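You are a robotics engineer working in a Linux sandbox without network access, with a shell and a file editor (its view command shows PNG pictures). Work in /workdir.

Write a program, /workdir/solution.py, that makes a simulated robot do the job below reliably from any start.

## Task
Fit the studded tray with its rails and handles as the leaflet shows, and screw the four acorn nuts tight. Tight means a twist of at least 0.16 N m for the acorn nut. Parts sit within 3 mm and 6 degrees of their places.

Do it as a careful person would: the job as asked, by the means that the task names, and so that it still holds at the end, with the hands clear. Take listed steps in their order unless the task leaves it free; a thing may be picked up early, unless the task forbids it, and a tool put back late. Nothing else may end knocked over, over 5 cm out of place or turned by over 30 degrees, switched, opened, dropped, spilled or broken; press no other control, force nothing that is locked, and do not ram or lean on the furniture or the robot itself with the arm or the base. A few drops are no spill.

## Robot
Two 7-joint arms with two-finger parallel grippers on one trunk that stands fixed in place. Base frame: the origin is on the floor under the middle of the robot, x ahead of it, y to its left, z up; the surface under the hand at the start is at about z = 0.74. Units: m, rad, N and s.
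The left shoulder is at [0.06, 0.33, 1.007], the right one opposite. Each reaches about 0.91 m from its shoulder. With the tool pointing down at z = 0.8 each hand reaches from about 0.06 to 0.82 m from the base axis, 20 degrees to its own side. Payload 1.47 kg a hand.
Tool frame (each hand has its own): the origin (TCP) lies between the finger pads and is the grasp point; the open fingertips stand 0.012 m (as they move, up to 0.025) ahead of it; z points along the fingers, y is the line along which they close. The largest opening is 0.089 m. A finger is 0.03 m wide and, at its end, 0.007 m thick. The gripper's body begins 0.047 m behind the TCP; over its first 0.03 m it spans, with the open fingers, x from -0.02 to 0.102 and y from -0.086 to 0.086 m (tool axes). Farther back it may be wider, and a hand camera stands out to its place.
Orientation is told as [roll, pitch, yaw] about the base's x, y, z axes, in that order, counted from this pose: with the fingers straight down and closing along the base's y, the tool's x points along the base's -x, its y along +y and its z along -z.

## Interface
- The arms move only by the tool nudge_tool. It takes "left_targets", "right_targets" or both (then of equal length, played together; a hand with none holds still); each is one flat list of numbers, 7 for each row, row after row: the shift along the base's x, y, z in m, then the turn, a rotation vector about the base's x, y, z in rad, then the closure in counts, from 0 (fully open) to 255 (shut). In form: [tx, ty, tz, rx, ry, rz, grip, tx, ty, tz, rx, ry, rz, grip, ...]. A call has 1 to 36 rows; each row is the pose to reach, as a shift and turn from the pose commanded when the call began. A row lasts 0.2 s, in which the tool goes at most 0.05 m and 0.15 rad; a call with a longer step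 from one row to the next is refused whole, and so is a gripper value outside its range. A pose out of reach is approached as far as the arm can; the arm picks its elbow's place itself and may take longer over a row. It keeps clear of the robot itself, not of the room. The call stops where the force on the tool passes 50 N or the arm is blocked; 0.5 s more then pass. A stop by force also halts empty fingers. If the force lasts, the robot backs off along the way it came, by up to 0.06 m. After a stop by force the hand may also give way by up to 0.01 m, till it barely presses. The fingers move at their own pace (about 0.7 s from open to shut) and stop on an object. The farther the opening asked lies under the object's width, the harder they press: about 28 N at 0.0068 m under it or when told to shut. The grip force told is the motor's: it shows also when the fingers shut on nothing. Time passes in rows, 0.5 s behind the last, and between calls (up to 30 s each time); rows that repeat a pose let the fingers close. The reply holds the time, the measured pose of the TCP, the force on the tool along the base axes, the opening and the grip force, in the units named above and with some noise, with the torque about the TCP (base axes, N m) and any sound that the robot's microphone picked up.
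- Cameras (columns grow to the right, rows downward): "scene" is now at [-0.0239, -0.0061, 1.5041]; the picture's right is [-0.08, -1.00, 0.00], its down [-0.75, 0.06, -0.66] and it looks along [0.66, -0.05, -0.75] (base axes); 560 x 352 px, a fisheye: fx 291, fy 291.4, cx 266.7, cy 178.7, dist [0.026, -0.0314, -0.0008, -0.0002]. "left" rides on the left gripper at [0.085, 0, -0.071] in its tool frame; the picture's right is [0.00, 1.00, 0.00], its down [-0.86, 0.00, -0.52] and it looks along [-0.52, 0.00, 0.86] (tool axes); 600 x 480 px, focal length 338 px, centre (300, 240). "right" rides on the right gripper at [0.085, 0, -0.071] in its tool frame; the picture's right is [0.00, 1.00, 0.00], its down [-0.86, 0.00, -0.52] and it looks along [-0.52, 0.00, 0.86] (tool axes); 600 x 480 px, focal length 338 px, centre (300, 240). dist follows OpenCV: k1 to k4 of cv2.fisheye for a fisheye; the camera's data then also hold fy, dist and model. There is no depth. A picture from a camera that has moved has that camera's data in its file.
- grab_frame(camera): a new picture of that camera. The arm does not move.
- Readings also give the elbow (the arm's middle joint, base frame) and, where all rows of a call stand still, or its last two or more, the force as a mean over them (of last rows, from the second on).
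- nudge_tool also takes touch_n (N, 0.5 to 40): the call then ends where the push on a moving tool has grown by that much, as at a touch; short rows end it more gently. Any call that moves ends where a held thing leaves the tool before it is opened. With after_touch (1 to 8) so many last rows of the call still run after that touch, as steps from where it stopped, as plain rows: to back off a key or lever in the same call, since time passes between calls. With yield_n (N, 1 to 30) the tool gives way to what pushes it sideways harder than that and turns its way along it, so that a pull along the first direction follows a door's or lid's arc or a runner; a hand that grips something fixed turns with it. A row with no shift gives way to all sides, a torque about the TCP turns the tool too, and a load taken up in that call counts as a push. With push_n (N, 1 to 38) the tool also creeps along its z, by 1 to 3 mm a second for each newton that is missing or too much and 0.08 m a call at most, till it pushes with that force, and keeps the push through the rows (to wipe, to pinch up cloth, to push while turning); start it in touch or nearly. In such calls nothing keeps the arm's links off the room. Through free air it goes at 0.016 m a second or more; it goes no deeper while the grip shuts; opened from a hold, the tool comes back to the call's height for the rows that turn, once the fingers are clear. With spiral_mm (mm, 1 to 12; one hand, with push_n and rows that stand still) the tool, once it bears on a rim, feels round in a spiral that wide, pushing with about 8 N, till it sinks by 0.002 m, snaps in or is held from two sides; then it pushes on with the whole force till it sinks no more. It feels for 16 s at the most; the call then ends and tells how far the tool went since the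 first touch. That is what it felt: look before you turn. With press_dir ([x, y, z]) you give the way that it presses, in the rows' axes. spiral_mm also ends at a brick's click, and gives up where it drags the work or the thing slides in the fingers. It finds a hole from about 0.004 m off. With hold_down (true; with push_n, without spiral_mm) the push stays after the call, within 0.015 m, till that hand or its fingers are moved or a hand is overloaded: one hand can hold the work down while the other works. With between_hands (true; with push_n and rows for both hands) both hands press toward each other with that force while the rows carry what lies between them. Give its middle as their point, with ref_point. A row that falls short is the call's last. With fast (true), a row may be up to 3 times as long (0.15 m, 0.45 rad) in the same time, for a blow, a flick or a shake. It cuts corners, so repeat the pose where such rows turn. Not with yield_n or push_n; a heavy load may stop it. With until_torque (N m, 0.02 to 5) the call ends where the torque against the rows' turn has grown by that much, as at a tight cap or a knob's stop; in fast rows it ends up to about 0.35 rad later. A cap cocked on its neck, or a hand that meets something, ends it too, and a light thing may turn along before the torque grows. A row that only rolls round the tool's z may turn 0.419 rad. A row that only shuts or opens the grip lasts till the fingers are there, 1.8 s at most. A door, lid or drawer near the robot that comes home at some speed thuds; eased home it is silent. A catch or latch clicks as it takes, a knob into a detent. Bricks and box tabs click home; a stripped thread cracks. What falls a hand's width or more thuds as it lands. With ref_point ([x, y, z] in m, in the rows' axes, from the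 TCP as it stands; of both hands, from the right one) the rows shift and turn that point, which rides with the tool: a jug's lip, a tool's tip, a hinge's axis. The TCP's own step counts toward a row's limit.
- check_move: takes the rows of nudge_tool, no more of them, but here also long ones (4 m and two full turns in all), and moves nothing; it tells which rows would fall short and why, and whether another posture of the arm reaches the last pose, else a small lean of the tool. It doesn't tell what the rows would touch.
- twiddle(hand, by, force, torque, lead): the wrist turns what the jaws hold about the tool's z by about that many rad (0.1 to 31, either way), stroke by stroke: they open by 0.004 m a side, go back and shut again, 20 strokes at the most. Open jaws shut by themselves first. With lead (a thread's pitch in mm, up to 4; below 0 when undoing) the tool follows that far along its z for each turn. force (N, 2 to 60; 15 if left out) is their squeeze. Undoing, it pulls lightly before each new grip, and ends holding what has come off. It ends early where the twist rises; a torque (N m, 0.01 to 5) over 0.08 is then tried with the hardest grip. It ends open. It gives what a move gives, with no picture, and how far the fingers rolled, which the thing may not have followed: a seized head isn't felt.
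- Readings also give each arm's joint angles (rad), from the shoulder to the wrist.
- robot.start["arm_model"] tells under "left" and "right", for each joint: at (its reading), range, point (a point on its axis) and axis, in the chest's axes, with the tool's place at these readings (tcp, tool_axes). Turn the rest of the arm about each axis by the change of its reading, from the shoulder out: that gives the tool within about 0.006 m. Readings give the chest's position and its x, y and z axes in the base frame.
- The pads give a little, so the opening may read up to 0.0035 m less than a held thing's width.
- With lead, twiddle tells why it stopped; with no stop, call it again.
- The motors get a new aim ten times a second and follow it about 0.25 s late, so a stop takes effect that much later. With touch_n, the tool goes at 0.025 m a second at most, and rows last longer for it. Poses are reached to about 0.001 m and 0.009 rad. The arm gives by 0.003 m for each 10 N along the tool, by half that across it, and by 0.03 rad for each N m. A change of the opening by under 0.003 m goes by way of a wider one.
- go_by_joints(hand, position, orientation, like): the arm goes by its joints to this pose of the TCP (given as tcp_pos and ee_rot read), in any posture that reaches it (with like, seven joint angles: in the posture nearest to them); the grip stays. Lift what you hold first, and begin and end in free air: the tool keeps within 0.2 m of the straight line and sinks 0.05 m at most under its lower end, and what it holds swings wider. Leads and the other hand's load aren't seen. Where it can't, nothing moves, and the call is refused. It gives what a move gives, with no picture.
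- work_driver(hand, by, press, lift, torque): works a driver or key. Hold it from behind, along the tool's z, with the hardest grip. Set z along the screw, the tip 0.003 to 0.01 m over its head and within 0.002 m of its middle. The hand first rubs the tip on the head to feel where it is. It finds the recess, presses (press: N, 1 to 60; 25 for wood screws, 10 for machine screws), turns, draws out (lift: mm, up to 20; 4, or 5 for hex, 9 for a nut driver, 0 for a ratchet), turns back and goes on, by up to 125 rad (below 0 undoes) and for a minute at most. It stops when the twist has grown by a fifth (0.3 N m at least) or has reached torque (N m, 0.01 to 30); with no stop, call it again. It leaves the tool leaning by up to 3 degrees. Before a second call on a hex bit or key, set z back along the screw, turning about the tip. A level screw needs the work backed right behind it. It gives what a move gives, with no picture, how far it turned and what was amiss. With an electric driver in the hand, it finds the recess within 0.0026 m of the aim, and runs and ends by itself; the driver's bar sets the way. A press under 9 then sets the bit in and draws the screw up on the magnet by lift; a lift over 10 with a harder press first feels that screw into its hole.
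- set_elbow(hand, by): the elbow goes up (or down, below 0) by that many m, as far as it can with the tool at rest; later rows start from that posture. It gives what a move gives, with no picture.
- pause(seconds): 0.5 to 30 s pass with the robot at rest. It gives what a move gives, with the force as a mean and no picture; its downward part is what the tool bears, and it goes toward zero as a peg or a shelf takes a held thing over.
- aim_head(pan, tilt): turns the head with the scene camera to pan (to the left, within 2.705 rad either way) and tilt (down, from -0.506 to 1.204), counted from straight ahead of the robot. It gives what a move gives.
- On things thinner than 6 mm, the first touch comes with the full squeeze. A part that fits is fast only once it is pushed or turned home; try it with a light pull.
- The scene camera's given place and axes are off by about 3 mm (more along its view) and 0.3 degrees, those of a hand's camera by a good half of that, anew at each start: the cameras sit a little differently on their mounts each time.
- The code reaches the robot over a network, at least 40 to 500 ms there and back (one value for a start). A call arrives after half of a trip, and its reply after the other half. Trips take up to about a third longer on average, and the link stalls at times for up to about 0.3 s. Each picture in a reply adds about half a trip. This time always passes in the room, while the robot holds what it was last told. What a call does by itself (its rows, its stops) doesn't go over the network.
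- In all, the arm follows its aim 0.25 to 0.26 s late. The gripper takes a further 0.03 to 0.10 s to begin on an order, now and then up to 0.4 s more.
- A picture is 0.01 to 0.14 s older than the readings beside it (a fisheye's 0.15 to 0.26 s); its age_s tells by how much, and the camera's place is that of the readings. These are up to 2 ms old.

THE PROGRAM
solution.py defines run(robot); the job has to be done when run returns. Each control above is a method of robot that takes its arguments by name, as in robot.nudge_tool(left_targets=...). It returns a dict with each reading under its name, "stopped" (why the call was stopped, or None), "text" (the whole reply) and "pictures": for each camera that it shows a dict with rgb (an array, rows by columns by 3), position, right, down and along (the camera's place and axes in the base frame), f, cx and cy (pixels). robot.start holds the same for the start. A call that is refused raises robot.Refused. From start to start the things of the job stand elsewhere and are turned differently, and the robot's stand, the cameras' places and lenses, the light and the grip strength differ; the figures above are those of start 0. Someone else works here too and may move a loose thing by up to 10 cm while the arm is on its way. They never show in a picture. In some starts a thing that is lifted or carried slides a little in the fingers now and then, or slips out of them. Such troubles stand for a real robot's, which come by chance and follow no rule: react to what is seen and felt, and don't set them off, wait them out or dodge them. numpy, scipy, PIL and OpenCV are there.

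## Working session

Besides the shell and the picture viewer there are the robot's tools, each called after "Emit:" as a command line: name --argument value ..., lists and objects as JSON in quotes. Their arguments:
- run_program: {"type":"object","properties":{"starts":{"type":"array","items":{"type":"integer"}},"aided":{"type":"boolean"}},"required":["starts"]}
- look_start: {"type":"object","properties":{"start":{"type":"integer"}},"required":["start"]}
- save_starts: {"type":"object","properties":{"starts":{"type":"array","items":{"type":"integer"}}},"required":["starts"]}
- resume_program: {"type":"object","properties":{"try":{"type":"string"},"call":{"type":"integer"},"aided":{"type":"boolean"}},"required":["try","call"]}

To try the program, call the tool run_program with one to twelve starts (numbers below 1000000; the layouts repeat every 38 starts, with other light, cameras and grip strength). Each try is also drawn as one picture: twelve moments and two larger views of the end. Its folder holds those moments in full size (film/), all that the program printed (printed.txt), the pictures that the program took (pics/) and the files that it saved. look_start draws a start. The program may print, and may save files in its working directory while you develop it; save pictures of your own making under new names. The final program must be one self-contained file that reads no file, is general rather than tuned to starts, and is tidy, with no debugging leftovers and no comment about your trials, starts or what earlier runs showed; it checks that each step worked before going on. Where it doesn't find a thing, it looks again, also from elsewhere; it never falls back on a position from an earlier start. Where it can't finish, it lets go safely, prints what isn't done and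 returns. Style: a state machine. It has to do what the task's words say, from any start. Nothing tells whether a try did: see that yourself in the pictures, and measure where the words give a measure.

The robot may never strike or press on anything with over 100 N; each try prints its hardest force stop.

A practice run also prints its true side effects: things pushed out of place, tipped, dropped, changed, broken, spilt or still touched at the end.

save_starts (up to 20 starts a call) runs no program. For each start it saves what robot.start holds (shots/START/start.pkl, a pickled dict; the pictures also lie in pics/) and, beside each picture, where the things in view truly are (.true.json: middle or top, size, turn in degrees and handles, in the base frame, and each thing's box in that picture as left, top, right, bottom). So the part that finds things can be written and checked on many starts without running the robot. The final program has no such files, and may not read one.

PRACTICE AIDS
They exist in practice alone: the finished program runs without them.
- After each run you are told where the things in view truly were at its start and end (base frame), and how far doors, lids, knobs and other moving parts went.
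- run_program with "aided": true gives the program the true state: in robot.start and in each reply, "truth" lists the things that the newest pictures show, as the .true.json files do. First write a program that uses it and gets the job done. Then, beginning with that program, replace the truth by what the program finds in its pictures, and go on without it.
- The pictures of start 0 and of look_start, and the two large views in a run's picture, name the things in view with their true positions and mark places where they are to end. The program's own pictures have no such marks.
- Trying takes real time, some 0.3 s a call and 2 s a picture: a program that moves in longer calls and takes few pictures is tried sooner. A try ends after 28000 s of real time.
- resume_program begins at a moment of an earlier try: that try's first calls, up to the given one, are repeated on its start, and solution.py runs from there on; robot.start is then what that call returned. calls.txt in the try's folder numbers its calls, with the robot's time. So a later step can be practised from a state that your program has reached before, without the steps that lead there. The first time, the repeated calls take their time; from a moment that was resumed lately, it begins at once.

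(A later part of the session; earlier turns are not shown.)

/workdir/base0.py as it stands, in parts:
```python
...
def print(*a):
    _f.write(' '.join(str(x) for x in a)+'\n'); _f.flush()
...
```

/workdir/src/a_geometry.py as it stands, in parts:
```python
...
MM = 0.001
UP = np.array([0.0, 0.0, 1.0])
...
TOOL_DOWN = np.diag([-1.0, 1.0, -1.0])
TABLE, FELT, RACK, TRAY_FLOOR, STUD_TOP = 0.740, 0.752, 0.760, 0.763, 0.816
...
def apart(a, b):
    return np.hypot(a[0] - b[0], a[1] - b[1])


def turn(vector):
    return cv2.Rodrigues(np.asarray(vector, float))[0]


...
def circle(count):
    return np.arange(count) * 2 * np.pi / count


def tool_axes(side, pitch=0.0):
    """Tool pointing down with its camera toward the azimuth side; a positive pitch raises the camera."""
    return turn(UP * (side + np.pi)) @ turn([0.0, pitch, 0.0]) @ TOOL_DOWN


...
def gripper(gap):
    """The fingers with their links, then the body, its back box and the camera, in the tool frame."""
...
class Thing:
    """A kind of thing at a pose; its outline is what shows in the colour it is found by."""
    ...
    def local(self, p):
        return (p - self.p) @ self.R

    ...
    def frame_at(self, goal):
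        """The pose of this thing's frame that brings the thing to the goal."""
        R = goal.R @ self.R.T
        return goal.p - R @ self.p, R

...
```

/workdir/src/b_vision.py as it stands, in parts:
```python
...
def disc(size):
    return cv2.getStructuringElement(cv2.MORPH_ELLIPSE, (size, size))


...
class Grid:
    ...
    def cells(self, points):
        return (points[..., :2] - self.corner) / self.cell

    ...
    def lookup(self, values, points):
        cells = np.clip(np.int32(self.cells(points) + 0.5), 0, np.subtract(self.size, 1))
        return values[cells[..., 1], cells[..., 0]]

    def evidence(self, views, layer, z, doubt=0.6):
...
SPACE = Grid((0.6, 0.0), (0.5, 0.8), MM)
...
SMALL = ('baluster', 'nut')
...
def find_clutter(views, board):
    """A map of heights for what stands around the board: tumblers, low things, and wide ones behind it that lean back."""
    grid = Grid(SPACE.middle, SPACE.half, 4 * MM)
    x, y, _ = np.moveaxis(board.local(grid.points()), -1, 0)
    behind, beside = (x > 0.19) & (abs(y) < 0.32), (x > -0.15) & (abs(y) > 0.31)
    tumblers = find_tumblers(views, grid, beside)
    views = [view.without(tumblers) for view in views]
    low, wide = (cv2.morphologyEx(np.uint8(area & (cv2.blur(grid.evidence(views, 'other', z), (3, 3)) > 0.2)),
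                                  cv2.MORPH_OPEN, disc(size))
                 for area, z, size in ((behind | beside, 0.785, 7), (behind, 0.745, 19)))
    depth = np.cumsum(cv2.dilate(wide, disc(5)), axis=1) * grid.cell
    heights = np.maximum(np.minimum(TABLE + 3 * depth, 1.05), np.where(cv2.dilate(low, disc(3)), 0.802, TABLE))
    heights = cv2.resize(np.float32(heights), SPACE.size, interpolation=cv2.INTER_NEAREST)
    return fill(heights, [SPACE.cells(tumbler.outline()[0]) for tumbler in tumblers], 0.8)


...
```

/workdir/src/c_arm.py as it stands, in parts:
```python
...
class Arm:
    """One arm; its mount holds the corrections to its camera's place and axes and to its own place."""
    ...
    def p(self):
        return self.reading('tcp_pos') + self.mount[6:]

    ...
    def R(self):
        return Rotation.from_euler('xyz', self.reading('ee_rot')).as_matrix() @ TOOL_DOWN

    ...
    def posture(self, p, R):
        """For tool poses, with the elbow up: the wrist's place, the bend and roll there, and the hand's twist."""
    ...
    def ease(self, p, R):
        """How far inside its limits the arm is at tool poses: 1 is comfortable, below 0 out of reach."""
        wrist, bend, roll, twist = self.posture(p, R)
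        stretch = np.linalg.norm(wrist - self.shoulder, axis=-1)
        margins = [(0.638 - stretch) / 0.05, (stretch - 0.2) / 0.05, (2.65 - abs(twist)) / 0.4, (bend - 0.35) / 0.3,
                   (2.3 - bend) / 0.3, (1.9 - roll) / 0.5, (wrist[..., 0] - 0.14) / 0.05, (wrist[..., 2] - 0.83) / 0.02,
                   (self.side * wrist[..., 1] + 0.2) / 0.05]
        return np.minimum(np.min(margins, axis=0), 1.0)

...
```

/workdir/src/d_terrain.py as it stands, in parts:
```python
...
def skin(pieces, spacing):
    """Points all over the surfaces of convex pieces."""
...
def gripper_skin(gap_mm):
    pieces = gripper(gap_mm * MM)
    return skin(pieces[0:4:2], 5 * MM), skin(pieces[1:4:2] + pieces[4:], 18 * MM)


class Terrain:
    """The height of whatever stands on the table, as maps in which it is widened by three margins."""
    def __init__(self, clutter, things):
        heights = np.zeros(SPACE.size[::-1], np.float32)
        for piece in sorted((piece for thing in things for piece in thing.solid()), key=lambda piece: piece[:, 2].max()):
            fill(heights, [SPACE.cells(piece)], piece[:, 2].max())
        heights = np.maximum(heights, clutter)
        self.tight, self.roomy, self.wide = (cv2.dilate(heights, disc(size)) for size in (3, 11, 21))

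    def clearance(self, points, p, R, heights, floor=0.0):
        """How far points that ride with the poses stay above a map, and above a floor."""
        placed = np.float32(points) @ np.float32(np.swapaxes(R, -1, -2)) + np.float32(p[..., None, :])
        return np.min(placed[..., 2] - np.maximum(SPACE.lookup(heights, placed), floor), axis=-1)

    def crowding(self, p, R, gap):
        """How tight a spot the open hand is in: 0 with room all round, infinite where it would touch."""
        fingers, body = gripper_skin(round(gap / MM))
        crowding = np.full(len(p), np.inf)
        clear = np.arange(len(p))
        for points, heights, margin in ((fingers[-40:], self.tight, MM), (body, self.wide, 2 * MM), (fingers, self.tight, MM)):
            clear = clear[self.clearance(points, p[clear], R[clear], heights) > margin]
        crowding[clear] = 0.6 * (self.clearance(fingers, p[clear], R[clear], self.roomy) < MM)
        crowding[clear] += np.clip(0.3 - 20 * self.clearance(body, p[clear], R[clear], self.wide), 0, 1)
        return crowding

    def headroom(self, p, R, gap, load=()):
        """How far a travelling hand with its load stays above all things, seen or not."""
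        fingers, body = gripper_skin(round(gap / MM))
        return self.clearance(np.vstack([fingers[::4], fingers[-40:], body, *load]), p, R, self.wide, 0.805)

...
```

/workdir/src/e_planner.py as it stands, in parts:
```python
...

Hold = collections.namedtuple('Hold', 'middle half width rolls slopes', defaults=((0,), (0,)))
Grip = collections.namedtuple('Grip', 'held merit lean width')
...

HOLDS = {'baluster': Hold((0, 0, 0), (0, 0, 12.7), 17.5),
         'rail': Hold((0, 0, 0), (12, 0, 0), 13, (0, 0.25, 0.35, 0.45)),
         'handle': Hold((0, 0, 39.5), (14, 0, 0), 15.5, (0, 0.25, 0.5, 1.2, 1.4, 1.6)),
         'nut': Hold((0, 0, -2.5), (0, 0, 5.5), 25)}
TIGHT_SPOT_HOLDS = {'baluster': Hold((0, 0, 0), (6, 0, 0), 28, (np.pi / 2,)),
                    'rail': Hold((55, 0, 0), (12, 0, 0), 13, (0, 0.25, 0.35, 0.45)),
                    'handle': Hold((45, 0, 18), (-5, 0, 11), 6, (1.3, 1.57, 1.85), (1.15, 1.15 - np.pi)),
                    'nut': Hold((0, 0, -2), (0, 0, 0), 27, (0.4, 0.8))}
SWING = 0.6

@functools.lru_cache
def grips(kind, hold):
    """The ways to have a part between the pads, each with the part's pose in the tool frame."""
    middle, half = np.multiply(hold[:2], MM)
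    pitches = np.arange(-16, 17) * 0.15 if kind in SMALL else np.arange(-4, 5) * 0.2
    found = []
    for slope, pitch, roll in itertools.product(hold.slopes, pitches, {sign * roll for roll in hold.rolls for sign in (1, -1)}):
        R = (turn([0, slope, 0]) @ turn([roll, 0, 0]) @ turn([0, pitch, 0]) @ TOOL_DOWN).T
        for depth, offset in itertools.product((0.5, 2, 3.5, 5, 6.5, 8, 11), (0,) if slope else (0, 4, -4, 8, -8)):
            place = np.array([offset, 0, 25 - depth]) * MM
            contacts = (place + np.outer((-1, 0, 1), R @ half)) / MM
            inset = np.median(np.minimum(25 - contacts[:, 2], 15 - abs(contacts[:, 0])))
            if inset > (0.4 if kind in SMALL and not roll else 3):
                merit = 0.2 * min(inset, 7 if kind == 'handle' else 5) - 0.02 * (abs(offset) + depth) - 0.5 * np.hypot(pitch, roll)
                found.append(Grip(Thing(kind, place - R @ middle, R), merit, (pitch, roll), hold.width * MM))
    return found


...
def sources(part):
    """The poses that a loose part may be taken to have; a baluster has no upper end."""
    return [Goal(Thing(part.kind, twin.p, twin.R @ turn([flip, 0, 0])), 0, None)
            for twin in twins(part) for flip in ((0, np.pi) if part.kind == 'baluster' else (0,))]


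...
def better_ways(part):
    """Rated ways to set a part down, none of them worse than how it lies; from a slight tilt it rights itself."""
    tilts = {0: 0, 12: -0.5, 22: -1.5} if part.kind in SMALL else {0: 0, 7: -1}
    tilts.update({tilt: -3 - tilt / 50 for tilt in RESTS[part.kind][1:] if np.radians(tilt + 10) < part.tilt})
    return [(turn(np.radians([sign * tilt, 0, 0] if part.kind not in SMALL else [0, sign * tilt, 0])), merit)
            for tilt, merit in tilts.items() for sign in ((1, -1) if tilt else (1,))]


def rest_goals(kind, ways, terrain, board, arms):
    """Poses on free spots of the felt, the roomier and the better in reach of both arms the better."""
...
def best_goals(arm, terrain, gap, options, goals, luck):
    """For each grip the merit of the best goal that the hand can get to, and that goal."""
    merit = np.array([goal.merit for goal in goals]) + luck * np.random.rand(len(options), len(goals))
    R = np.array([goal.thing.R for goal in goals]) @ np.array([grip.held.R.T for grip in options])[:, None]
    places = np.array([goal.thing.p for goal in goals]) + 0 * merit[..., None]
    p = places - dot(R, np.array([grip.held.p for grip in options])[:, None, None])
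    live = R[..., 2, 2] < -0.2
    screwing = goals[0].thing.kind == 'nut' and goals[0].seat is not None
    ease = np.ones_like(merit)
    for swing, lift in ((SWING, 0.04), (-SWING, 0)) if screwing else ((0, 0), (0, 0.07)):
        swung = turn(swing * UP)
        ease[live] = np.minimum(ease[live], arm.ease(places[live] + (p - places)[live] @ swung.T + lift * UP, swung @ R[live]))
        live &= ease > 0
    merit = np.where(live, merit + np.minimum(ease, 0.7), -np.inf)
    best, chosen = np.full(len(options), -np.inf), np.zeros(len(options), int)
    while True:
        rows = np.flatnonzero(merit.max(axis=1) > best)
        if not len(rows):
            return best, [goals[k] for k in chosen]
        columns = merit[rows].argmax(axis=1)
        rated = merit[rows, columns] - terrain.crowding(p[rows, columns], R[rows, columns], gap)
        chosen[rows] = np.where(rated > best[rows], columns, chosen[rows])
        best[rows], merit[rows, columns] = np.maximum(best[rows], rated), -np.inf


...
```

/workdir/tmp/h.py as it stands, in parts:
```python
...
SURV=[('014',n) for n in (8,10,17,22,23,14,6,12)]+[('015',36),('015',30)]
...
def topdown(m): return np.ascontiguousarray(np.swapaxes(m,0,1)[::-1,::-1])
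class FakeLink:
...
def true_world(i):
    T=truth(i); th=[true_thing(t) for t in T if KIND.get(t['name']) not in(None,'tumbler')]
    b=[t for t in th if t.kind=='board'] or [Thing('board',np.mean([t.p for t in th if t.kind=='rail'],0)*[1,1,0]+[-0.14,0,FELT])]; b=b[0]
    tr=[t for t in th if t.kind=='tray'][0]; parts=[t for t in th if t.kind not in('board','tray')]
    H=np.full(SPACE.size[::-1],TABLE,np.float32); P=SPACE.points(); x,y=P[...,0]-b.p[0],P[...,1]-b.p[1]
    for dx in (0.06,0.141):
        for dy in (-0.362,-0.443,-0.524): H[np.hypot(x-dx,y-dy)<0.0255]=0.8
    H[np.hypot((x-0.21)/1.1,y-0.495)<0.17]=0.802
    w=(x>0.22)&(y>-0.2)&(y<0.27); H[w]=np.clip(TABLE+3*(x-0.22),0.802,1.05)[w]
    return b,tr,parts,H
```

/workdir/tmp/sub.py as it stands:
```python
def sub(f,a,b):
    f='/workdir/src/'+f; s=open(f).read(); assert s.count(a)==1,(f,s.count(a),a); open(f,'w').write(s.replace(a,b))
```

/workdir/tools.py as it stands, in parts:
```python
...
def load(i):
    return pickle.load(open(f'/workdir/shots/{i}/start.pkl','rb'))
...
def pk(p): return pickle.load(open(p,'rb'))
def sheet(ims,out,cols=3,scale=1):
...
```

```bash
cd /workdir && export OMP_NUM_THREADS=1 && cat > tmp/t9.py <<'EOF'
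exec(open('/workdir/tmp/h.py').read())
L=FakeLink(); arms=[Arm(L,'left'),Arm(L,'right')]
def real_world(st):
    T,H=pk(f'/workdir/tmp/world{st}.pkl'); T=[Thing(*t) for t in T]; return T[0],T[1],T[2:],np.float32(H)+np.float32(TABLE)
for st,P in ((8,[0.66,-0.2]),(10,[0.709,-0.276]),(36,[0.641,-0.38]),(12,[0.593,-0.404])):
    b,tr,parts,H=real_world(st); part=min(parts,key=lambda p:apart(p.p,P)); ter=Terrain(H,[b,tr]+[p for p in parts if p is not part and (p.kind=='nut' or part.kind==p.kind)])
    print(st,part.kind,part.p,part.R[:,2]); arm=arms[1]
    for hold in HOLDS[part.kind],TIGHT_SPOT_HOLDS[part.kind]:
        G=grips(part.kind,hold); poses=[(g,)+g.held.frame_at(s.thing) for g in G for s in sources(part)]
        poses=[x for x in poses if x[2][2,2]<-0.2]; p=np.array([x[1] for x in poses]); R=np.array([x[2] for x in poses])
        ok=arm.ease(p,R)>0; p,R=p[ok],R[ok]
        f,bd=gripper_skin(round(hold.width+4))
        cf=ter.clearance(f,p,R,ter.tight)>MM; cb=ter.clearance(bd,p,R,ter.wide)>2*MM; cr=ter.clearance(bd,p,R,ter.roomy)>2*MM;ct=ter.clearance(bd,p,R,ter.tight)>2*MM
        print('  ',len(G),len(poses),ok.sum(),'fingers',cf.sum(),'body',cb.sum(),'both',(cf&cb).sum(),(cf&cr).sum(),(cf&ct).sum())
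    print('   goals',len(rest_goals(part.kind,[(s.thing.R,0) for s in sources(part)],ter,b,arms)))
EOF
python tmp/t9.py
```

```text
8 handle [ 0.6571 -0.1632  0.7476] [ 0.2045 -0.9783 -0.0349]
   1540 1224 452 fingers 0 body 0 both 0 0 0
   480 480 347 fingers 0 body 85 both 0 0 0
   goals 60
10 handle [ 0.7021 -0.2564  0.749 ] [ 0.2913 -0.956  -0.0349]
   1540 1224 396 fingers 0 body 0 both 0 0 0
   480 480 250 fingers 0 body 92 both 0 0 0
   goals 98
36 nut [ 0.641  -0.3835  0.752 ] [ 0.1205 -0.9927  0.    ]
   1155 10710 4537 fingers 0 body 122 both 0 0 0
   3300 33100 14602 fingers 0 body 1014 both 0 0 0
   goals 1728
12 nut [ 0.5945 -0.4035  0.7517] [ 0.0867 -0.7141 -0.6947]
   1155 7420 3086 fingers 0 body 120 both 0 0 0
   3300 21700 8844 fingers 0 body 11 both 0 0 0
   goals 1728
```

```bash
cd /workdir && export OMP_NUM_THREADS=1 && cat > tmp/t11.py <<'EOF'
exec(open('/workdir/tmp/h.py').read())
def real_world(st):
    T,H=pk(f'/workdir/tmp/world{st}.pkl'); T=[Thing(*t) for t in T]; return T[0],T[1],T[2:],np.float32(H)+np.float32(TABLE)
ims=[]
for st,P in ((36,[0.641,-0.38]),(12,[0.593,-0.404])):
    b,tr,parts,H=real_world(st); ter=Terrain(H,[b,tr]+parts)
    im=cv2.applyColorMap(np.uint8(np.clip((ter.tight-0.74)/0.12,0,1)*255),cv2.COLORMAP_VIRIDIS)[...,::-1].copy()
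    D=pk(glob.glob(f'/workdir/runs/01[45]_start{st}/data.pkl')[0]); T={tuple(t['centre']) for d in D for t in d['truth'] if t['name']=='tumbler'}
    for c in T: cv2.circle(im,tuple(np.int32(SPACE.cells(np.array(c)))),24,(255,0,0),1)
    u,v=np.int32(SPACE.cells(np.array(P))); h=60
    ims.append(cv2.resize(topdown(im[v-h:v+h,u-h:u+h]),(360,360),interpolation=0))
f,bd=gripper_skin(29); im=np.zeros((360,360,3),np.uint8)
for q in np.vstack([f,bd]): cv2.circle(im,(int(180+q[1]*2000),int(290+q[2]*2000)),1,(255,255,255),-1)
print(len(f),len(bd),f.min(0),f.max(0)); ims.append(im)
sheet(ims,'/workdir/tmp/a.png',3)
EOF
python tmp/t11.py
```

```text
422 418 [-0.015  -0.0335 -0.025 ] [0.015  0.0335 0.025 ]
```

View /workdir/tmp/a.png

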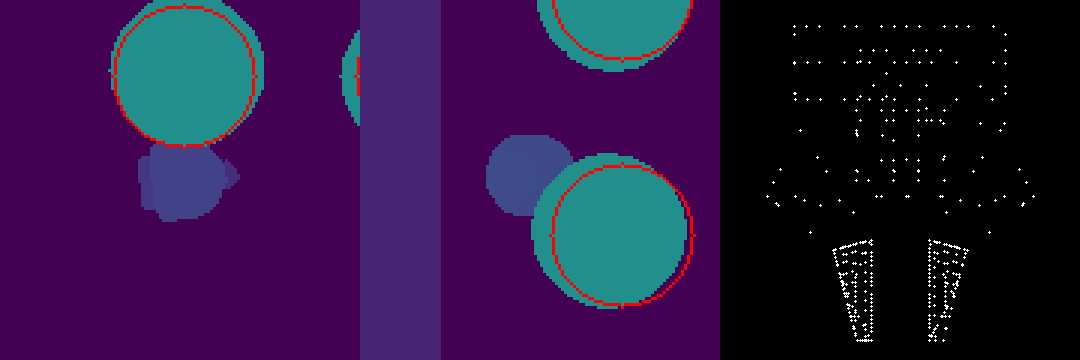

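```bash
cd /workdir && export OMP_NUM_THREADS=1 && python - <<'EOF'
exec(open('tmp/sub.py').read())
sub('e_planner.py',"'middle half width rolls slopes', defaults=((0,), (0,)))","'middle half width rolls', defaults=[(0,)])")
sub('e_planner.py',"Hold((45, 0, 18), (-5, 0, 11), 6, (1.3, 1.57, 1.85), (1.15, 1.15 - np.pi))","Hold((74, 0, 0), (4, 0, 0), 8, (np.pi / 2,))")
sub('e_planner.py',"Hold((0, 0, -2), (0, 0, 0), 27, (0.4, 0.8))","Hold((0, 0, -1), (0, 0, 0), 29, (0.4, 0.8, 1.2))")
sub('e_planner.py','''    middle, half = np.multiply(hold[:2], MM)
    pitches = np.arange(-16, 17) * 0.15 if kind in SMALL else np.arange(-4, 5) * 0.2
    found = []
    for slope, pitch, roll in itertools.product(hold.slopes, pitches, {sign * roll for roll in hold.rolls for sign in (1, -1)}):
        R = (turn([0, slope, 0]) @ turn([roll, 0, 0]) @ turn([0, pitch, 0]) @ TOOL_DOWN).T
        for depth, offset in itertools.product((0.5, 2, 3.5, 5, 6.5, 8, 11), (0,) if slope else (0, 4, -4, 8, -8)):
            place = np.array([offset, 0, 25 - depth]) * MM
            contacts = (place + np.outer((-1, 0, 1), R @ half)) / MM
''','''    middles = np.array(list({hold.middle, (-hold.middle[0], *hold.middle[1:])})) * MM
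    pitches = np.arange(-16, 17) * 0.15 if kind in SMALL else np.arange(-4, 5) * 0.2
    found = []
    for middle, pitch, roll in itertools.product(middles, pitches, {sign * roll for roll in hold.rolls for sign in (1, -1)}):
        R = (turn([roll, 0, 0]) @ turn([0, pitch, 0]) @ TOOL_DOWN).T
        for depth, offset in itertools.product((0.5, 2, 3.5, 5, 6.5, 8, 11), (0, 4, -4, 8, -8)):
            place = np.array([offset, 0, 25 - depth]) * MM
            contacts = place / MM + np.outer((-1, 0, 1), R @ hold.half)
''')
sub('e_planner.py',"R[..., 2, 2] < -0.2","R[..., 2, 2] < 0.1")
sub('d_terrain.py','''        heights = np.maximum(heights, clutter)
        self.tight, self.roomy, self.wide = (cv2.dilate(heights, disc(size)) for size in (3, 11, 21))
''','''        self.tight = np.maximum(cv2.dilate(heights, disc(3)), cv2.erode(clutter, disc(5)))
        self.roomy, self.wide = (cv2.dilate(np.maximum(heights, clutter), disc(size)) for size in (11, 21))
''')
sub('d_terrain.py','''        """How far points that ride with the poses stay above a map, and above a floor."""''','''        """How far each of the points that ride with the poses stays above a map, and above a floor."""''')
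sub('d_terrain.py',"return np.min(placed[..., 2] - np.maximum(SPACE.lookup(heights, placed), floor), axis=-1)","return placed[..., 2] - np.maximum(SPACE.lookup(heights, placed), floor)")
sub('d_terrain.py','''        for points, heights, margin in ((fingers[-40:], self.tight, MM), (body, self.wide, 2 * MM), (fingers, self.tight, MM)):
            clear = clear[self.clearance(points, p[clear], R[clear], heights) > margin]
        crowding[clear] = 0.6 * (self.clearance(fingers, p[clear], R[clear], self.roomy) < MM)
        crowding[clear] += np.clip(0.3 - 20 * self.clearance(body, p[clear], R[clear], self.wide), 0, 1)
''','''        for points, heights, margin in ((fingers[-40:], self.tight, MM), (body, self.roomy, 3 * MM), (fingers, self.tight, MM)):
            clear = clear[self.clearance(points, p[clear], R[clear], heights).min(axis=-1) > margin]
        crowding[clear] = 2.5 * np.sqrt(np.mean(self.clearance(fingers, p[clear], R[clear], self.roomy) < MM, axis=-1))
        crowding[clear] += np.clip(0.3 - 20 * self.clearance(body, p[clear], R[clear], self.wide).min(axis=-1), 0, 1)
''')
sub('d_terrain.py',"p, R, self.wide, 0.805)","p, R, self.wide, 0.805).min(axis=-1)")
EOF
(python tmp/t8.py "[8,10,17,22,23]" r > tmp/o0 2>&1 &  python tmp/t8.py "[6,36,14,12,30]" r > tmp/o1 2>&1; wait); cat tmp/o0 tmp/o1
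```

```text
8 11s h92:rp0.20r1.6T>92:lr-1.6T>92:rr-1.6
10 7s r0:lp-0.20  r0:lr-0.2  h92:rp0.40r1.6T>92:rr-1.6
17 10s b90:lp1.05^  b90:lp0.90^  h0:rr0.5  n134:rp1.95>52:lp0.30>0:l
22 9s b90:rp0.90^  b90:lp1.20^  r0:rr0.3  r0:rr-0.5  n90:lp-0.45>0:l  n0:rp0.15>0:lp0.15
23 10s b90:lp1.05^  r0:lr-0.2  h0:lr0.2  n134:rp1.95>52:lp0.30>0:l
6 15s r0:lr0.2  r0:lr0.5  h0:lp0.20r-0.2  n134:rp-2.10r-0.8T>134:lp1.65>22:l  n0:lp0.15
36 16s r0:lr-0.3  r0:rr0.3  n90:lp-0.45>0:l  n90:rp0.90r1.2T>90:lp1.20>0:r
14 8s r0:rr-0.3  r0:rr0.5  n134:rp1.65>22:l  n0:rp-0.15>0:l
12 10s r0:lp-0.20  r0:lr-0.3  n134 FAIL
30 8s b90:lp1.35^  r0:lr-0.2  n134:rp1.65>22:l
```

```bash
cd /workdir && export OMP_NUM_THREADS=1 && cat > tmp/t9.py <<'EOF'
exec(open('/workdir/tmp/h.py').read())
L=FakeLink(); arms=[Arm(L,'left'),Arm(L,'right')]
def real_world(st):
    T,H=pk(f'/workdir/tmp/world{st}.pkl'); T=[Thing(*t) for t in T]; return T[0],T[1],T[2:],np.float32(H)+np.float32(TABLE)
for st,P in ((12,[0.593,-0.404]),):
    b,tr,parts,H=real_world(st); part=min(parts,key=lambda p:apart(p.p,P)); ter=Terrain(H,[b,tr]+[p for p in parts if p is not part and (p.kind=='nut' or part.kind==p.kind)])
    print(st,part.kind,part.p,part.R[:,2],b.p); arm=arms[1]
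    for hold in HOLDS[part.kind],TIGHT_SPOT_HOLDS[part.kind]:
        G=grips(part.kind,hold); poses=[(g,)+g.held.frame_at(s.thing) for g in G for s in sources(part)]
        poses=[x for x in poses if x[2][2,2]<-0.2]; p=np.array([x[1] for x in poses]); R=np.array([x[2] for x in poses])
        f,bd=gripper_skin(round(hold.width+4)); e=arm.ease(p,R)
        cf=ter.clearance(f,p,R,ter.tight).min(-1)>MM; cb=ter.clearance(bd,p,R,ter.roomy).min(-1)>3*MM; ct=ter.clearance(bd,p,R,ter.tight).min(-1)>2*MM
        print('  ',len(poses),'ease',(e>0).sum(),'fingers',cf.sum(),'body',cb.sum(),'both',(cf&cb).sum(),(cf&ct).sum(), 'f+e',(cf&(e>0)).sum(),'best ease',e[cf&cb].max(initial=-9),e[cf&ct].max(initial=-9))
        for k in np.flatnonzero(cf&(e>0))[:8]: print(R[k][:,2],R[k][:,1],poses[k][0].held.p,e[k])
EOF
python tmp/t9.py; (python tmp/t8.py "range(0,38,2)" > tmp/o0 2>&1 &  python tmp/t8.py "range(1,38,2)" > tmp/o1 2>&1; wait); sort -n tmp/o0 tmp/o1
```

```text
12 nut [ 0.5945 -0.4035  0.7517] [ 0.0867 -0.7141 -0.6947] [ 0.5145 -0.07    0.752 ]
   7420 ease 3086 fingers 0 body 189 both 0 0 f+e 0 best ease -9.0 -9.0
   36550 ease 17263 fingers 16 body 38 both 0 16 f+e 16 best ease -9.0 1.0
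[ 0.0863  0.0281 -0.9959] [ 0.8642 -0.4995  0.0608] [-0.0046  0.0004  0.0222] 0.669593866144634
[-0.1038  0.0038 -0.9946] [ 0.9369 -0.3352 -0.099 ] [-0.0086  0.0004  0.0222] 1.0
[ 0.0863  0.0281 -0.9959] [ 0.8642 -0.4995  0.0608] [-0.0046  0.0004  0.0207] 0.6589596431167574
[-0.1038  0.0038 -0.9946] [ 0.9369 -0.3352 -0.099 ] [-0.0086  0.0004  0.0207] 1.0
[ 0.0863  0.0281 -0.9959] [ 0.8642 -0.4995  0.0608] [-0.0046  0.0004  0.0192] 0.6483607240235708
[-0.1038  0.0038 -0.9946] [ 0.9369 -0.3352 -0.099 ] [-0.0086  0.0004  0.0192] 1.0
[ 0.0863  0.0281 -0.9959] [ 0.8642 -0.4995  0.0608] [-0.0046  0.0004  0.0177] 0.637797371481577
[-0.1038  0.0038 -0.9946] [ 0.9369 -0.3352 -0.099 ] [-0.0086  0.0004  0.0177] 1.0
0 9s r0:lr0.3  r0:rr-0.3  h0:lp0.20r0.2  n0:rp-0.15>0:l
1 18s b90:lp1.20^  r0:lr0.2  n134:rp2.25!>90:lp1.35>12:l  n134:rp1.65>90:rp0.90>12:l
2 5s b90:lp1.20^  r0:lp-0.20  r0:lr0.2  h0:lp-0.40r0.2  n0:lp0.15
3 8s r0:lr0.2  r0:lr-0.3  h0:lr0.2  n90:lp1.05>0:l  n0:rp0.15>0:l
4 5s b90:lp1.20^  r0:lr0.2  r0:lr0.2  n0:lp-0.15  n0:rp0.15
5 6s r0:lr-0.3  r0:rr-0.2
6 8s r0:lr0.2  r0:lr0.3  h0:lp0.20r-0.2  n135 FAIL
7 5s r0:lp-0.20  r0:lr-0.2
8 6s h92:rp0.20r-1.6T>92:rr-1.6!
9 4s b90:lp1.35^  r0:lr0.2  r0:lr0.2  h0:rp0.40r-0.2
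10 6s r0:lp-0.20  r0:lr0.2  h92:rp0.20r-1.6T>92:rr-1.6
11 9s n134:rp1.80>90:rp-0.90>12:l
12 10s r0:lp0.20  r0:lr-0.3  n134:rp2.40>134:lp1.65>52:lp-0.45>0:l
13 5s 
14 7s r0:rr-0.3  r0:rr0.5  n134:rp1.95>52:lp0.45>0:l  n0:rp0.30
15 6s n0:rp-0.15
16 5s b90:lp1.05^  r0:lp-0.20  r0:lr-0.3  h0:lr0.2  h0:rp-0.20
17 10s b90:lp1.05^  b90:rp1.05^  h0:rr0.5  n134:rp-1.65>52:lp0.30>0:l
18 9s r0:lr-0.2  r0:lr0.3  n134:lp1.95>52:rp0.30>0:l
19 9s r0:lr-0.3  r0:lr-0.5  h0:lp0.20r0.2  n0:rp0.30  n0:r>0:l  n0:r>0:l
20 6s r0:lr0.3  r0 FAIL  n0:rp0.15  n0:lp0.15
21 5s r0:lr-0.2  h0:lr-0.2  n0:rp0.15
22 8s b90:rp0.90^  b90:lp1.20^  r0:rr-0.3  r0:rr0.5  n90:lp-0.45>0:l  n0:rp0.15>0:lp0.15
23 9s b90:lp1.05^  r0:lp-0.20  h0:lr0.2  n134:rp1.65>52:rp-0.45>0:l
24 5s b90:lp1.20^  h0:lp0.20
25 5s r0:lp-0.20  r0:lr-0.3  h0:rp-0.20
26 6s n0:rp0.15
27 5s h0:lp-0.20r-0.2
28 6s b90:rp1.20^  r0:lr-0.2  h0:rr-0.2  n0:rp-0.15
29 5s b90:lp1.20^  r0:lr0.2  h0:lp0.20  n0:rp0.15  n0:rp0.15
30 11s b90:lp1.20^  r0:lr-0.2  n134:lp1.95>52:rp0.75>0:l  n0:r>0:l
31 6s h0:lp0.20  h0:lp-0.20r0.2  n52:rp1.05>12:l
32 9s b90 FAIL  n0:rp0.15
33 5s r0:lr0.2  r0:lr-0.2  n0:rp0.30
34 5s h0:lr0.2
35 5s 
36 9s r0:lr-0.3  r0:rr0.3  n90:lp-0.45>0:l  n135:rp-2.25>90:lp1.20>0:r
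37 5s n0:rp0.15
```

```bash
cd /workdir && export OMP_NUM_THREADS=1 && python - <<'EOF'
exec(open('tmp/sub.py').read())
sub('d_terrain.py','''    pieces = gripper(gap_mm * MM)
    return skin(pieces[0:4:2], 5 * MM), skin(pieces[1:4:2] + pieces[4:], 18 * MM)
''','''    """Points on the corners of the fingers, all over them, and on the body."""
    pieces = gripper(gap_mm * MM)
    return np.vstack(pieces[:4]), skin(pieces[:4], 6 * MM), skin(pieces[4:], 18 * MM)
''')
sub('d_terrain.py','''        fingers, body = gripper_skin(round(gap / MM))
        crowding =''','''        corners, fingers, body = gripper_skin(round(gap / MM))
        crowding =''')
sub('d_terrain.py',"((fingers[-40:], self.tight, MM), (body, self.roomy, 3 * MM), (fingers, self.tight, MM))","((corners, self.tight, MM), (body, self.wide, 2 * MM), (fingers, self.tight, MM))")
sub('d_terrain.py',"2.5 * np.sqrt(np.mean(self.clearance(fingers, p[clear], R[clear], self.roomy) < MM, axis=-1))","2 * np.cbrt(np.mean(self.clearance(fingers, p[clear], R[clear], self.roomy) < MM, axis=-1))")
sub('d_terrain.py','''        fingers, body = gripper_skin(round(gap / MM))
        return self.clearance(np.vstack([fingers[::4], fingers[-40:], body, *load])''','''        corners, fingers, body = gripper_skin(round(gap / MM))
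        return self.clearance(np.vstack([corners, fingers[::4], body, *load])''')
EOF
grep -A7 -e '-- 20 ' -e '-- 32 ' tmp/layouts.txt | cut -c1-230; python tmp/t8.py "[12]" r; python tmp/t8.py "[20,32,6]"
```

```text
-- 20 [0.3992, 0.2344, 1.0712] [0.4327, -0.1639, 1.013] [0.0001, -0.0, 1.007] [0.091, 0.857]
   studded  (0.637 0.025 0.784|-89,0) [0.274, 0.178, 0.064]
   green wo (0.667 0.025 0.750|-89,0) [0.6, 0.36, 0.02]
   side rai (0.785 0.028 0.764|-89,0) (0.829 0.029 0.764|-89,0) [0.258, 0.018, 0.008]
   arched h (0.561 0.384 0.765|-153,0) (0.641 -0.165 0.777|1,0) [0.162, 0.018, 0.05]
   brass ba (0.484 0.286 0.766|-169,0) (0.503 0.250 0.766|78,0) (0.475 0.178 0.754|-6,0) (0.679 0.195 0.766|-89,0) [0.018, 0.018, 0.028]
   acorn nu (0.657 -0.227 0.767|120,0) (0.596 -0.294 0.755|142,0) (0.519 -0.147 0.767|159,0) (0.471 -0.103 0.755|25,0) [0.025, 0.025, 0.03]
   other [('tumbler', [0.725, -0.332, 0.769])]
--
-- 32 [0.4648, 0.3235, 1.0516] [0.4616, -0.0337, 1.004] [0.0, 0.0, 1.0071] [-0.201, 1.084]
   studded  (0.435 0.080 0.784|-90,0) [0.274, 0.178, 0.064]
   green wo (0.465 0.080 0.750|-90,0) [0.6, 0.36, 0.02]
   side rai (0.583 0.080 0.764|-90,0) (0.627 0.080 0.764|-90,0) [0.258, 0.018, 0.008]
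   arched h (0.435 0.270 0.777|0,0) (0.418 -0.148 0.777|33,0) [0.162, 0.018, 0.05]
   brass ba (0.320 0.185 0.766|-94,0) (0.666 0.261 0.749|-90,90) (0.259 0.382 0.754|-87,0) (0.340 0.304 0.766|-11,0) [0.018, 0.018, 0.028]
   acorn nu (0.317 0.041 0.767|-65,0) (0.497 -0.233 0.755|-6,0) (0.300 -0.028 0.767|29,0) (0.374 -0.242 0.755|-106,0) [0.025, 0.025, 0.03]
   other [('tumbler', [0.525, -0.282, 0.769]), ('tumbler', [0.606, -0.282, 0.769])]
12 14s r0:lp-0.20  r0:lr-0.3  n134:rp2.40r-0.4T>134:lp1.65>52:lp-0.45>0:r
20 9s r0:lr0.3  r0 FAIL  n0:rp0.15  n0:lp0.15
32 10s b90 FAIL  n0:rp-0.15
6 8s r0:lr0.2  r0:lr-0.3  h0:lp0.20r-0.2  n135 FAIL
```

```bash
cd /workdir && export OMP_NUM_THREADS=1 && cat > tmp/t9.py <<'EOF'
exec(open('/workdir/tmp/h.py').read())
L=FakeLink(); arms=[Arm(L,'left'),Arm(L,'right')]
c=np.array([0.829,0.029,0.764])
for off in (0,0.055):
  for roll in (0.35,0.45,0.55):
    out=[]
    for pitch in (0,0.2,0.4,0.6):
      for side in (1,-1):
        R=turn([0,-roll,0])@turn([-pitch,0,0])@tool_axes(side*np.pi/2); p=c+[0,off,0]-R[:,2]*0.0215
        w=arms[0].posture(p,R); out.append('%.3f/%.1f'%(np.linalg.norm(w[0]-arms[0].shoulder),arms[0].ease(p,R)))
    print(off,roll,out)
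print(L.state['arm_model']['left']['range'])
ims=[]
for i in (32,):
    s=load(i)
    for c in ('left','scene'):
        ims.append(s['pictures'][c]['rgb'])
sheet(ims,'/workdir/tmp/a.png',2)
for i in range(38):
    b,tr,parts,H=true_world(i)
    for p in parts:
        if b.local(p.p)[0]>0.18: print(i,p.kind,b.local(p.p),round(p.tilt,1))
EOF
python tmp/t9.py
```

```text
0 0.35 ['0.669/-0.6', '0.669/-0.6', '0.653/-0.3', '0.653/-0.3', '0.645/-0.1', '0.645/-0.1', '0.644/-0.1', '0.644/-0.1']
0 0.45 ['0.649/-0.2', '0.649/-0.2', '0.634/0.1', '0.634/0.1', '0.628/0.2', '0.628/0.2', '0.631/0.1', '0.631/0.1']
0 0.55 ['0.633/0.1', '0.633/0.1', '0.618/0.1', '0.618/0.1', '0.616/0.0', '0.616/0.0', '0.622/0.3', '0.622/0.3']
0.055 0.35 ['0.649/-0.2', '0.649/-0.2', '0.636/0.0', '0.636/0.0', '0.631/0.1', '0.631/0.1', '0.634/0.1', '0.634/0.1']
0.055 0.45 ['0.629/0.2', '0.629/0.2', '0.617/0.4', '0.617/0.4', '0.615/0.5', '0.615/0.5', '0.621/0.3', '0.621/0.3']
0.055 0.55 ['0.612/0.4', '0.612/0.4', '0.600/-0.1', '0.600/-0.1', '0.604/0.1', '0.604/0.1', '0.612/0.5', '0.612/0.5']
[[-3.05433, 3.05433], [-2.02458, 2.05949], [-3.05433, 3.05433], [-0.05236, 3.15905], [-3.05433, 3.05433], [-1.65806, 3.10669], [-3.05433, 3.05433]]
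9 handle [ 0.185 -0.25  -0.001] 0.0
32 baluster [ 0.201  0.181 -0.003] 1.6
```

View /workdir/tmp/a.png

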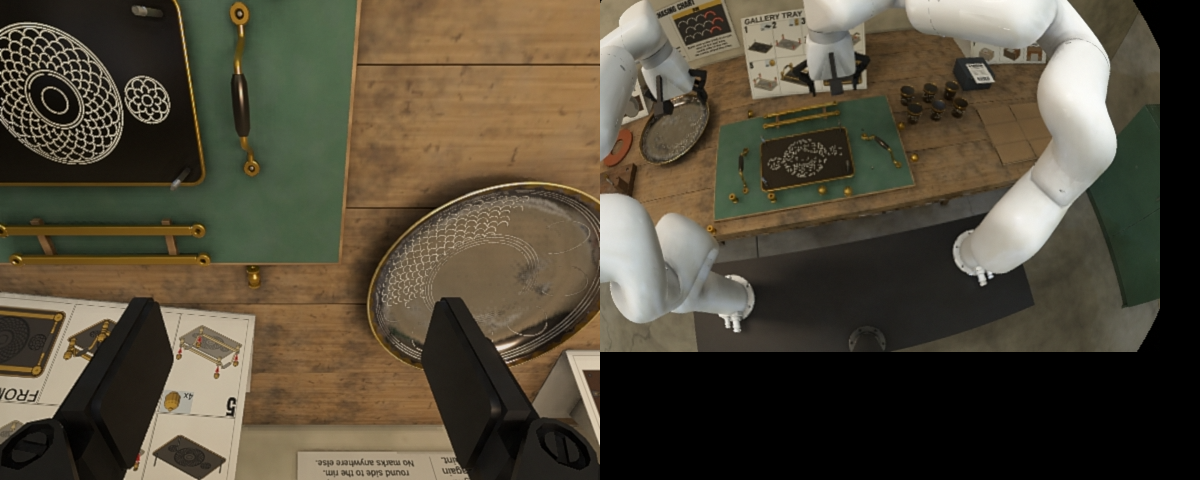

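```bash
cd /workdir && export OMP_NUM_THREADS=1 && python - <<'EOF'
exec(open('tmp/sub.py').read())
sub('e_planner.py','''    for swing, lift in ((SWING, 0.04), (-SWING, 0)) if screwing else ((0, 0), (0, 0.07)):
        swung = turn(swing * UP)
        ease[live] = np.minimum(ease[live], arm.ease(places[live] + (p - places)[live] @ swung.T + lift * UP, swung @ R[live]))
''','''    for swing, back in ((SWING, 0), (-SWING, 0), (SWING, 0.02)) if screwing else ((0, 0), (0, 0.02)):
        swung = turn(swing * UP)
        hand = places[live] + (p - places - back * R[..., 2])[live] @ swung.T + 2 * back * UP
        ease[live] = np.minimum(ease[live], arm.ease(hand, swung @ R[live]))
''')
EOF
cat > tmp/t9.py <<'EOF'
exec(open('/workdir/tmp/h.py').read())
L=FakeLink(); arms=[Arm(L,'left'),Arm(L,'right')]
b,tr,parts,H=true_world(32); part=[p for p in parts if p.tilt>1][0]; print(part.p,part.R[:,2],part.foot)
ter=Terrain(H,[b,tr]+[p for p in parts if p is not part]); arm=arms[0]
for hold in HOLDS[part.kind],TIGHT_SPOT_HOLDS[part.kind]:
    G=grips(part.kind,hold); poses=[(g,)+g.held.frame_at(s.thing) for g in G for s in sources(part)]
    poses=[x for x in poses if x[2][2,2]<-0.2]; p=np.array([x[1] for x in poses]); R=np.array([x[2] for x in poses])
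    c,f,bd=gripper_skin(round(hold.width+4)); e=arm.ease(p,R)
    cf=ter.clearance(f,p,R,ter.tight).min(-1)>MM; cb=ter.clearance(bd,p,R,ter.wide).min(-1)>2*MM
    print('  ',len(poses),'ease',(e>0).sum(),'fingers',cf.sum(),'body',cb.sum(),'both',(cf&cb).sum(), 'f+e',(cf&(e>0)).sum(),'best ease',e[cf&cb].max(initial=-9))
EOF
python tmp/t9.py; python tmp/t8.py "[20]"; python - <<'EOF'
exec(open('/workdir/tmp/h.py').read())
for r,st in SURV:
    T,H=pk(f'/workdir/tmp/world{st}.pkl'); b=Thing(*T[0]); H=np.float32(H)+TABLE; out=[]
    for y in (-0.15,0,0.15,0.2):
        xs=np.arange(0.18,0.4,0.002); h=SPACE.lookup(H,b.p+np.outer(xs,[1,0,0])+[0,y,0]); out.append([round(xs[np.argmax(h>z)],3) for z in (0.76,0.85)])
    print(st,np.array(out).tolist())
EOF
```

```text
[0.666 0.261 0.749] [1. 0. 0.] 0.74
   18132 ease 7124 fingers 180 body 1176 both 44 f+e 84 best ease -0.08468705082680605
   33484 ease 31716 fingers 0 body 0 both 0 f+e 0 best ease -9.0
20 10s r0:lr-0.3  r0 FAIL  h0:lp0.20r0.2  n0:rp0.15  n0:lp0.15
8 [[0.21, 0.27], [0.214, 0.27], [0.218, 0.274], [0.23, 0.278]]
10 [[0.22, 0.276], [0.212, 0.268], [0.204, 0.26], [0.24, 0.272]]
17 [[0.228, 0.284], [0.22, 0.276], [0.208, 0.268], [0.208, 0.264]]
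22 [[0.226, 0.35], [0.218, 0.278], [0.21, 0.266], [0.206, 0.262]]
23 [[0.196, 0.248], [0.208, 0.264], [0.22, 0.28], [0.232, 0.292]]
14 [[0.22, 0.276], [0.212, 0.268], [0.204, 0.26], [0.264, 0.304]]
6 [[0.21, 0.264], [0.202, 0.26], [0.198, 0.252], [0.198, 0.252]]
12 [[0.23, 0.286], [0.214, 0.266], [0.194, 0.246], [0.194, 0.25]]
36 [[0.19, 0.238], [0.206, 0.262], [0.226, 0.282], [0.238, 0.294]]
30 [[0.256, 0.316], [0.232, 0.288], [0.2, 0.26], [0.2, 0.252]]
```

```bash
cd /workdir && export OMP_NUM_THREADS=1 && python - <<'EOF'
exec(open('tmp/sub.py').read())
sub('b_vision.py','''    low, wide = (cv2.morphologyEx(np.uint8(area & (cv2.blur(grid.evidence(views, 'other', z), (3, 3)) > 0.2)),
                                  cv2.MORPH_OPEN, disc(size))
                 for area, z, size in ((behind | beside, 0.785, 7), (behind, 0.745, 19)))''','''    low, wide = (cv2.morphologyEx(np.uint8(area & (cv2.blur(grid.evidence(views, 'other', z), (3, 3)) > 0.2)),
                                  cv2.MORPH_OPEN, disc(size))
                 for area, z, size in ((beside, 0.785, 7), (behind, 0.745, 19)))''')
sub('c_arm.py',"(bend - 0.35) / 0.3","(bend - 0.2) / 0.4")
s=open('tmp/h.py').read().replace("H[w]=np.clip(TABLE+3*(x-0.22),0.802,1.05)[w]","H[w]=np.clip(TABLE+3*(x-0.23),TABLE,1.05)[w]"); open('tmp/h.py','w').write(s)
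EOF
cat > tmp/t9.py <<'EOF'
exec(open('/workdir/tmp/h.py').read())
L=FakeLink(); arms=[Arm(L,'left'),Arm(L,'right')]
b,tr,parts,H=true_world(20); part=max([p for p in parts if p.kind=='rail'],key=lambda p:p.p[0]); print(part.p,part.R[:,2],part.foot)
ter=Terrain(H,[b,tr]+[p for p in parts if p.kind in('nut','handle')]); arm=arms[0]
for hold in HOLDS[part.kind],TIGHT_SPOT_HOLDS[part.kind]:
    G=grips(part.kind,hold); poses=[(g,)+g.held.frame_at(s.thing) for g in G for s in sources(part)]
    poses=[x for x in poses if x[2][2,2]<-0.2]; p=np.array([x[1] for x in poses]); R=np.array([x[2] for x in poses])
    c,f,bd=gripper_skin(round(hold.width+4)); e=arm.ease(p,R)
    cf=ter.clearance(f,p,R,ter.tight).min(-1)>MM; cb=ter.clearance(bd,p,R,ter.wide).min(-1)>2*MM
    print('  ',len(poses),'ease',(e>0).sum(),'fingers',cf.sum(),'body',cb.sum(),'both',(cf&cb).sum(), 'f+e',(cf&(e>0)).sum(),'best ease',e[cf&cb].max(initial=-9))
    for k in np.flatnonzero(cf&(e>0))[:8]: print(poses[k][0].lean,poses[k][0].held.p,e[k],cb[k])
print(len(rest_goals('rail',better_ways(part),ter,b,arms)))
EOF
python tmp/t9.py; python tmp/t8.py "[20,32]"
```

```text
[0.829 0.029 0.764] [0. 0. 1.] 0.76
   2296 ease 110 fingers 224 body 1596 both 200 f+e 0 best ease -0.17643624096435717
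   4592 ease 292 fingers 404 body 3127 both 374 f+e 6 best ease 0.2152578506376157
(np.float64(0.0), 0.45) [-0.051   0.      0.0215] 0.1575882176778931 True
(np.float64(0.0), 0.45) [-0.059   0.      0.0215] 0.2152578506376157 True
(np.float64(0.0), 0.45) [-0.047   0.      0.0215] 0.12820365474137008 True
(np.float64(0.0), -0.45) [0.059  0.     0.0215] 0.2152578506376157 True
(np.float64(0.0), -0.45) [0.051  0.     0.0215] 0.1575882176778931 True
(np.float64(0.0), -0.45) [0.047  0.     0.0215] 0.12820365474137008 True
84
20 9s r0:lr-0.5  r0 FAIL  h0:lp0.20r0.2  n0:rp0.15  n0:lp0.15
32 9s b90 FAIL  n0:rp0.15
```

```bash
cd /workdir && export OMP_NUM_THREADS=1 && python - <<'EOF'
exec(open('tmp/sub.py').read())
s=open('src/e_planner.py').read()
i=s.index('HOLDS = {'); j=s.index('SWING = ')
s=s[:i]+'''HOLDS = {'baluster': Hold((0,), 0, (0, 0, 12.7), 17.5, (0,)),
         'rail': Hold((0, 30, 52), 0, (12, 0, 0), 13, (0, 0.25, 0.35, 0.45)),
         'handle': Hold((0,), 39.5, (14, 0, 0), 15.5, (0, 0.25, 0.5, 1.4, 1.6)),
         'nut': Hold((0,), -2.5, (0, 0, 5.5), 25, (0,))}
TIGHT_SPOT_HOLDS = {'baluster': Hold((0,), 0, (6, 0, 0), 28, (np.pi / 2,)),
                    'rail': Hold((0, 30, 52), 0, (12, 0, 0), 8, (np.pi / 2,)),
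                    'handle': Hold((74,), 0, (4, 0, 0), 8, (np.pi / 2,)),
                    'nut': Hold((0,), -1, (0, 0, 0), 29, (0.4, 0.8, 1.2))}
'''+s[j:]
open('src/e_planner.py','w').write(s)
sub('e_planner.py',"'middle half width rolls', defaults=[(0,)])","'xs z half width rolls')")
sub('e_planner.py','''    middles = np.array(list({hold.middle, (-hold.middle[0], *hold.middle[1:])})) * MM
''','')
sub('e_planner.py',"for middle, pitch, roll in itertools.product(middles, pitches, {sign * roll for roll in hold.rolls for sign in (1, -1)}):","for x, pitch, roll in itertools.product(either_way(hold.xs), pitches, either_way(hold.rolls)):")
sub('e_planner.py','''                merit = 0.2 * min(inset, 7 if kind == 'handle' else 5) - 0.02 * (abs(offset) + depth) - 0.5 * np.hypot(pitch, roll)
                found.append(Grip(Thing(kind, place - R @ middle, R), merit, (pitch, roll), hold.width * MM))''','''                merit = 0.2 * min(inset, 7 if kind == 'handle' else 5) - 0.02 * (abs(offset) + abs(x) + depth)
                held = Thing(kind, place - R @ [x, 0, hold.z] * MM, R)
                found.append(Grip(held, merit - 0.5 * np.hypot(pitch, roll), (pitch, roll), hold.width * MM))''')
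sub('e_planner.py','''@functools.lru_cache
def grips(''','''def either_way(values):
    return sorted({sign * value for value in values for sign in (1, -1)})


@functools.lru_cache
def grips(''')
sub('e_planner.py','''    return [(turn(np.radians([sign * tilt, 0, 0] if part.kind not in SMALL else [0, sign * tilt, 0])), merit)
            for tilt, merit in tilts.items() for sign in ((1, -1) if tilt else (1,))]''','''    return [(turn(np.radians([0, tilt, 0] if part.kind in SMALL else [tilt, 0, 0])), tilts[abs(tilt)]) for tilt in either_way(tilts)]''')
EOF
cat > tmp/t9.py <<'EOF'
exec(open('/workdir/tmp/h.py').read())
L=FakeLink(); arms=[Arm(L,'left'),Arm(L,'right')]
b,tr,parts,H=true_world(32); part=[p for p in parts if p.tilt>1][0]; print(part.p,part.R[:,2],part.foot)
ter=Terrain(H,[b,tr]+[p for p in parts if p is not part]); arm=arms[0]
for hold in HOLDS[part.kind],:
    G=grips(part.kind,hold); poses=[(g,)+g.held.frame_at(s.thing) for g in G for s in sources(part)]
    poses=[x for x in poses if x[2][2,2]<-0.2]; p=np.array([x[1] for x in poses]); R=np.array([x[2] for x in poses])
    c,f,bd=gripper_skin(round(hold.width+4)); e=arm.ease(p,R)
    cf=ter.clearance(f,p,R,ter.tight).min(-1)>MM; cb=ter.clearance(bd,p,R,ter.wide).min(-1)>2*MM
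    print('  ',len(poses),'ease',(e>0).sum(),'fingers',cf.sum(),'body',cb.sum(),'both',(cf&cb).sum(), 'f+e',(cf&(e>0)).sum(),'best ease',e[cf&cb].max(initial=-9))
    for k in np.flatnonzero(cf&cb)[::8]: print(R[k][:,2],R[k][:,0],poses[k][0].held.p,e[k],np.array(arm.posture(p[k],R[k])[1:]))
EOF
python tmp/t9.py; python tmp/t8.py "[20]"
```

```text
[0.666 0.261 0.749] [1. 0. 0.] 0.74
   18132 ease 7581 fingers 318 body 1540 both 76 f+e 149 best ease 0.2027033884903473
[ 0.3702  0.     -0.929 ] [-0.929   0.     -0.3702] [0.     0.     0.0245] -0.4434651022047065 [0.1667 0.2787 2.8274]
[ 0.2272  0.     -0.9738] [-0.9738  0.     -0.2272] [0.008 0.    0.02 ] -0.8035710591789291 [0.4361 0.4403 2.9714]
[ 0.0791 -0.258  -0.9629] [-0.9969 -0.0205 -0.0764] [0.    0.    0.023] -0.5875668246450017 [ 0.7009  0.7925 -2.885 ]
[ 0.0791  0.     -0.9969] [-0.9969  0.     -0.0791] [0.     0.     0.0215] -0.9111689402650214 [0.6803 0.6804 3.0145]
[ 0.0791  0.     -0.9969] [-0.9969  0.     -0.0791] [0.     0.     0.0185] -0.9110273849321426 [0.675  0.6751 3.0144]
[ 0.3624 -0.     -0.932 ] [-0.932   0.     -0.3624] [0.    0.    0.023] -0.4742729081233932 [0.1787 0.2747 2.8397]
[ 0.219  -0.     -0.9757] [-0.9757  0.     -0.219 ] [0.008  0.     0.0185] -0.8124442522674846 [0.4484 0.4519 2.975 ]
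[ 0.0707 -0.2582 -0.9635] [-0.9975 -0.0183 -0.0683] [0.004 0.    0.023] -0.6103698010266567 [ 0.7233  0.8072 -2.8941]
[ 0.0707 -0.     -0.9975] [-0.9975  0.     -0.0707] [0.004  0.     0.0215] -0.9178691647560877 [0.7043 0.7044 3.0171]
[ 0.0707 -0.     -0.9975] [-0.9975  0.     -0.0707] [0.004  0.     0.0185] -0.9177542731136845 [0.699  0.6991 3.0171]
20 7s r0:lr-0.5  r0:lr-0.5  h0:lp0.20r0.2  n0:rp0.15  n0:lp0.15
```

```bash
cd /workdir && export OMP_NUM_THREADS=1 && sed -i 's/(bend - 0.2) \/ 0.4/(bend - 0.1) \/ 0.5/' src/c_arm.py && sed -i 's/np.flatnonzero(cf&cb)\[::8\]/np.flatnonzero(cf\&cb\&(e>-0.2))[::2]/' tmp/t9.py && python tmp/t9.py; python tmp/t8.py "[32]"
```

```text
[0.666 0.261 0.749] [1. 0. 0.] 0.74
   18132 ease 7791 fingers 318 body 1540 both 76 f+e 157 best ease 0.36216271079227785
[ 0.0791  0.258  -0.9629] [-0.9969  0.0205 -0.0764] [0.     0.     0.0245] -0.08615243288213281 [0.8071 0.8737 2.6845]
[ 0.0791  0.258  -0.9629] [-0.9969  0.0205 -0.0764] [0.004 0.    0.023] -0.0980125991543479 [0.8129 0.878  2.6892]
[ 0.4976  0.     -0.8674] [0.8674 0.     0.4976] [0.     0.     0.0245] 0.36216271079227785 [ 0.2811  0.2958 -0.135 ]
[ 0.0707  0.2582 -0.9635] [-0.9975  0.0183 -0.0683] [0.     0.     0.0245] -0.10166060710874558 [0.8203 0.883  2.6907]
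[ 0.0707  0.2582 -0.9635] [-0.9975  0.0183 -0.0683] [0.004 0.    0.023] -0.11330402238685977 [0.8261 0.8874 2.6953]
[ 0.6282 -0.     -0.7781] [0.7781 0.     0.6282] [-0.004   0.      0.0245] 0.008838884539926206 [ 0.1044  0.9554 -1.0547]
32 8s b90:lp-0.90^  n0:rp0.15
```

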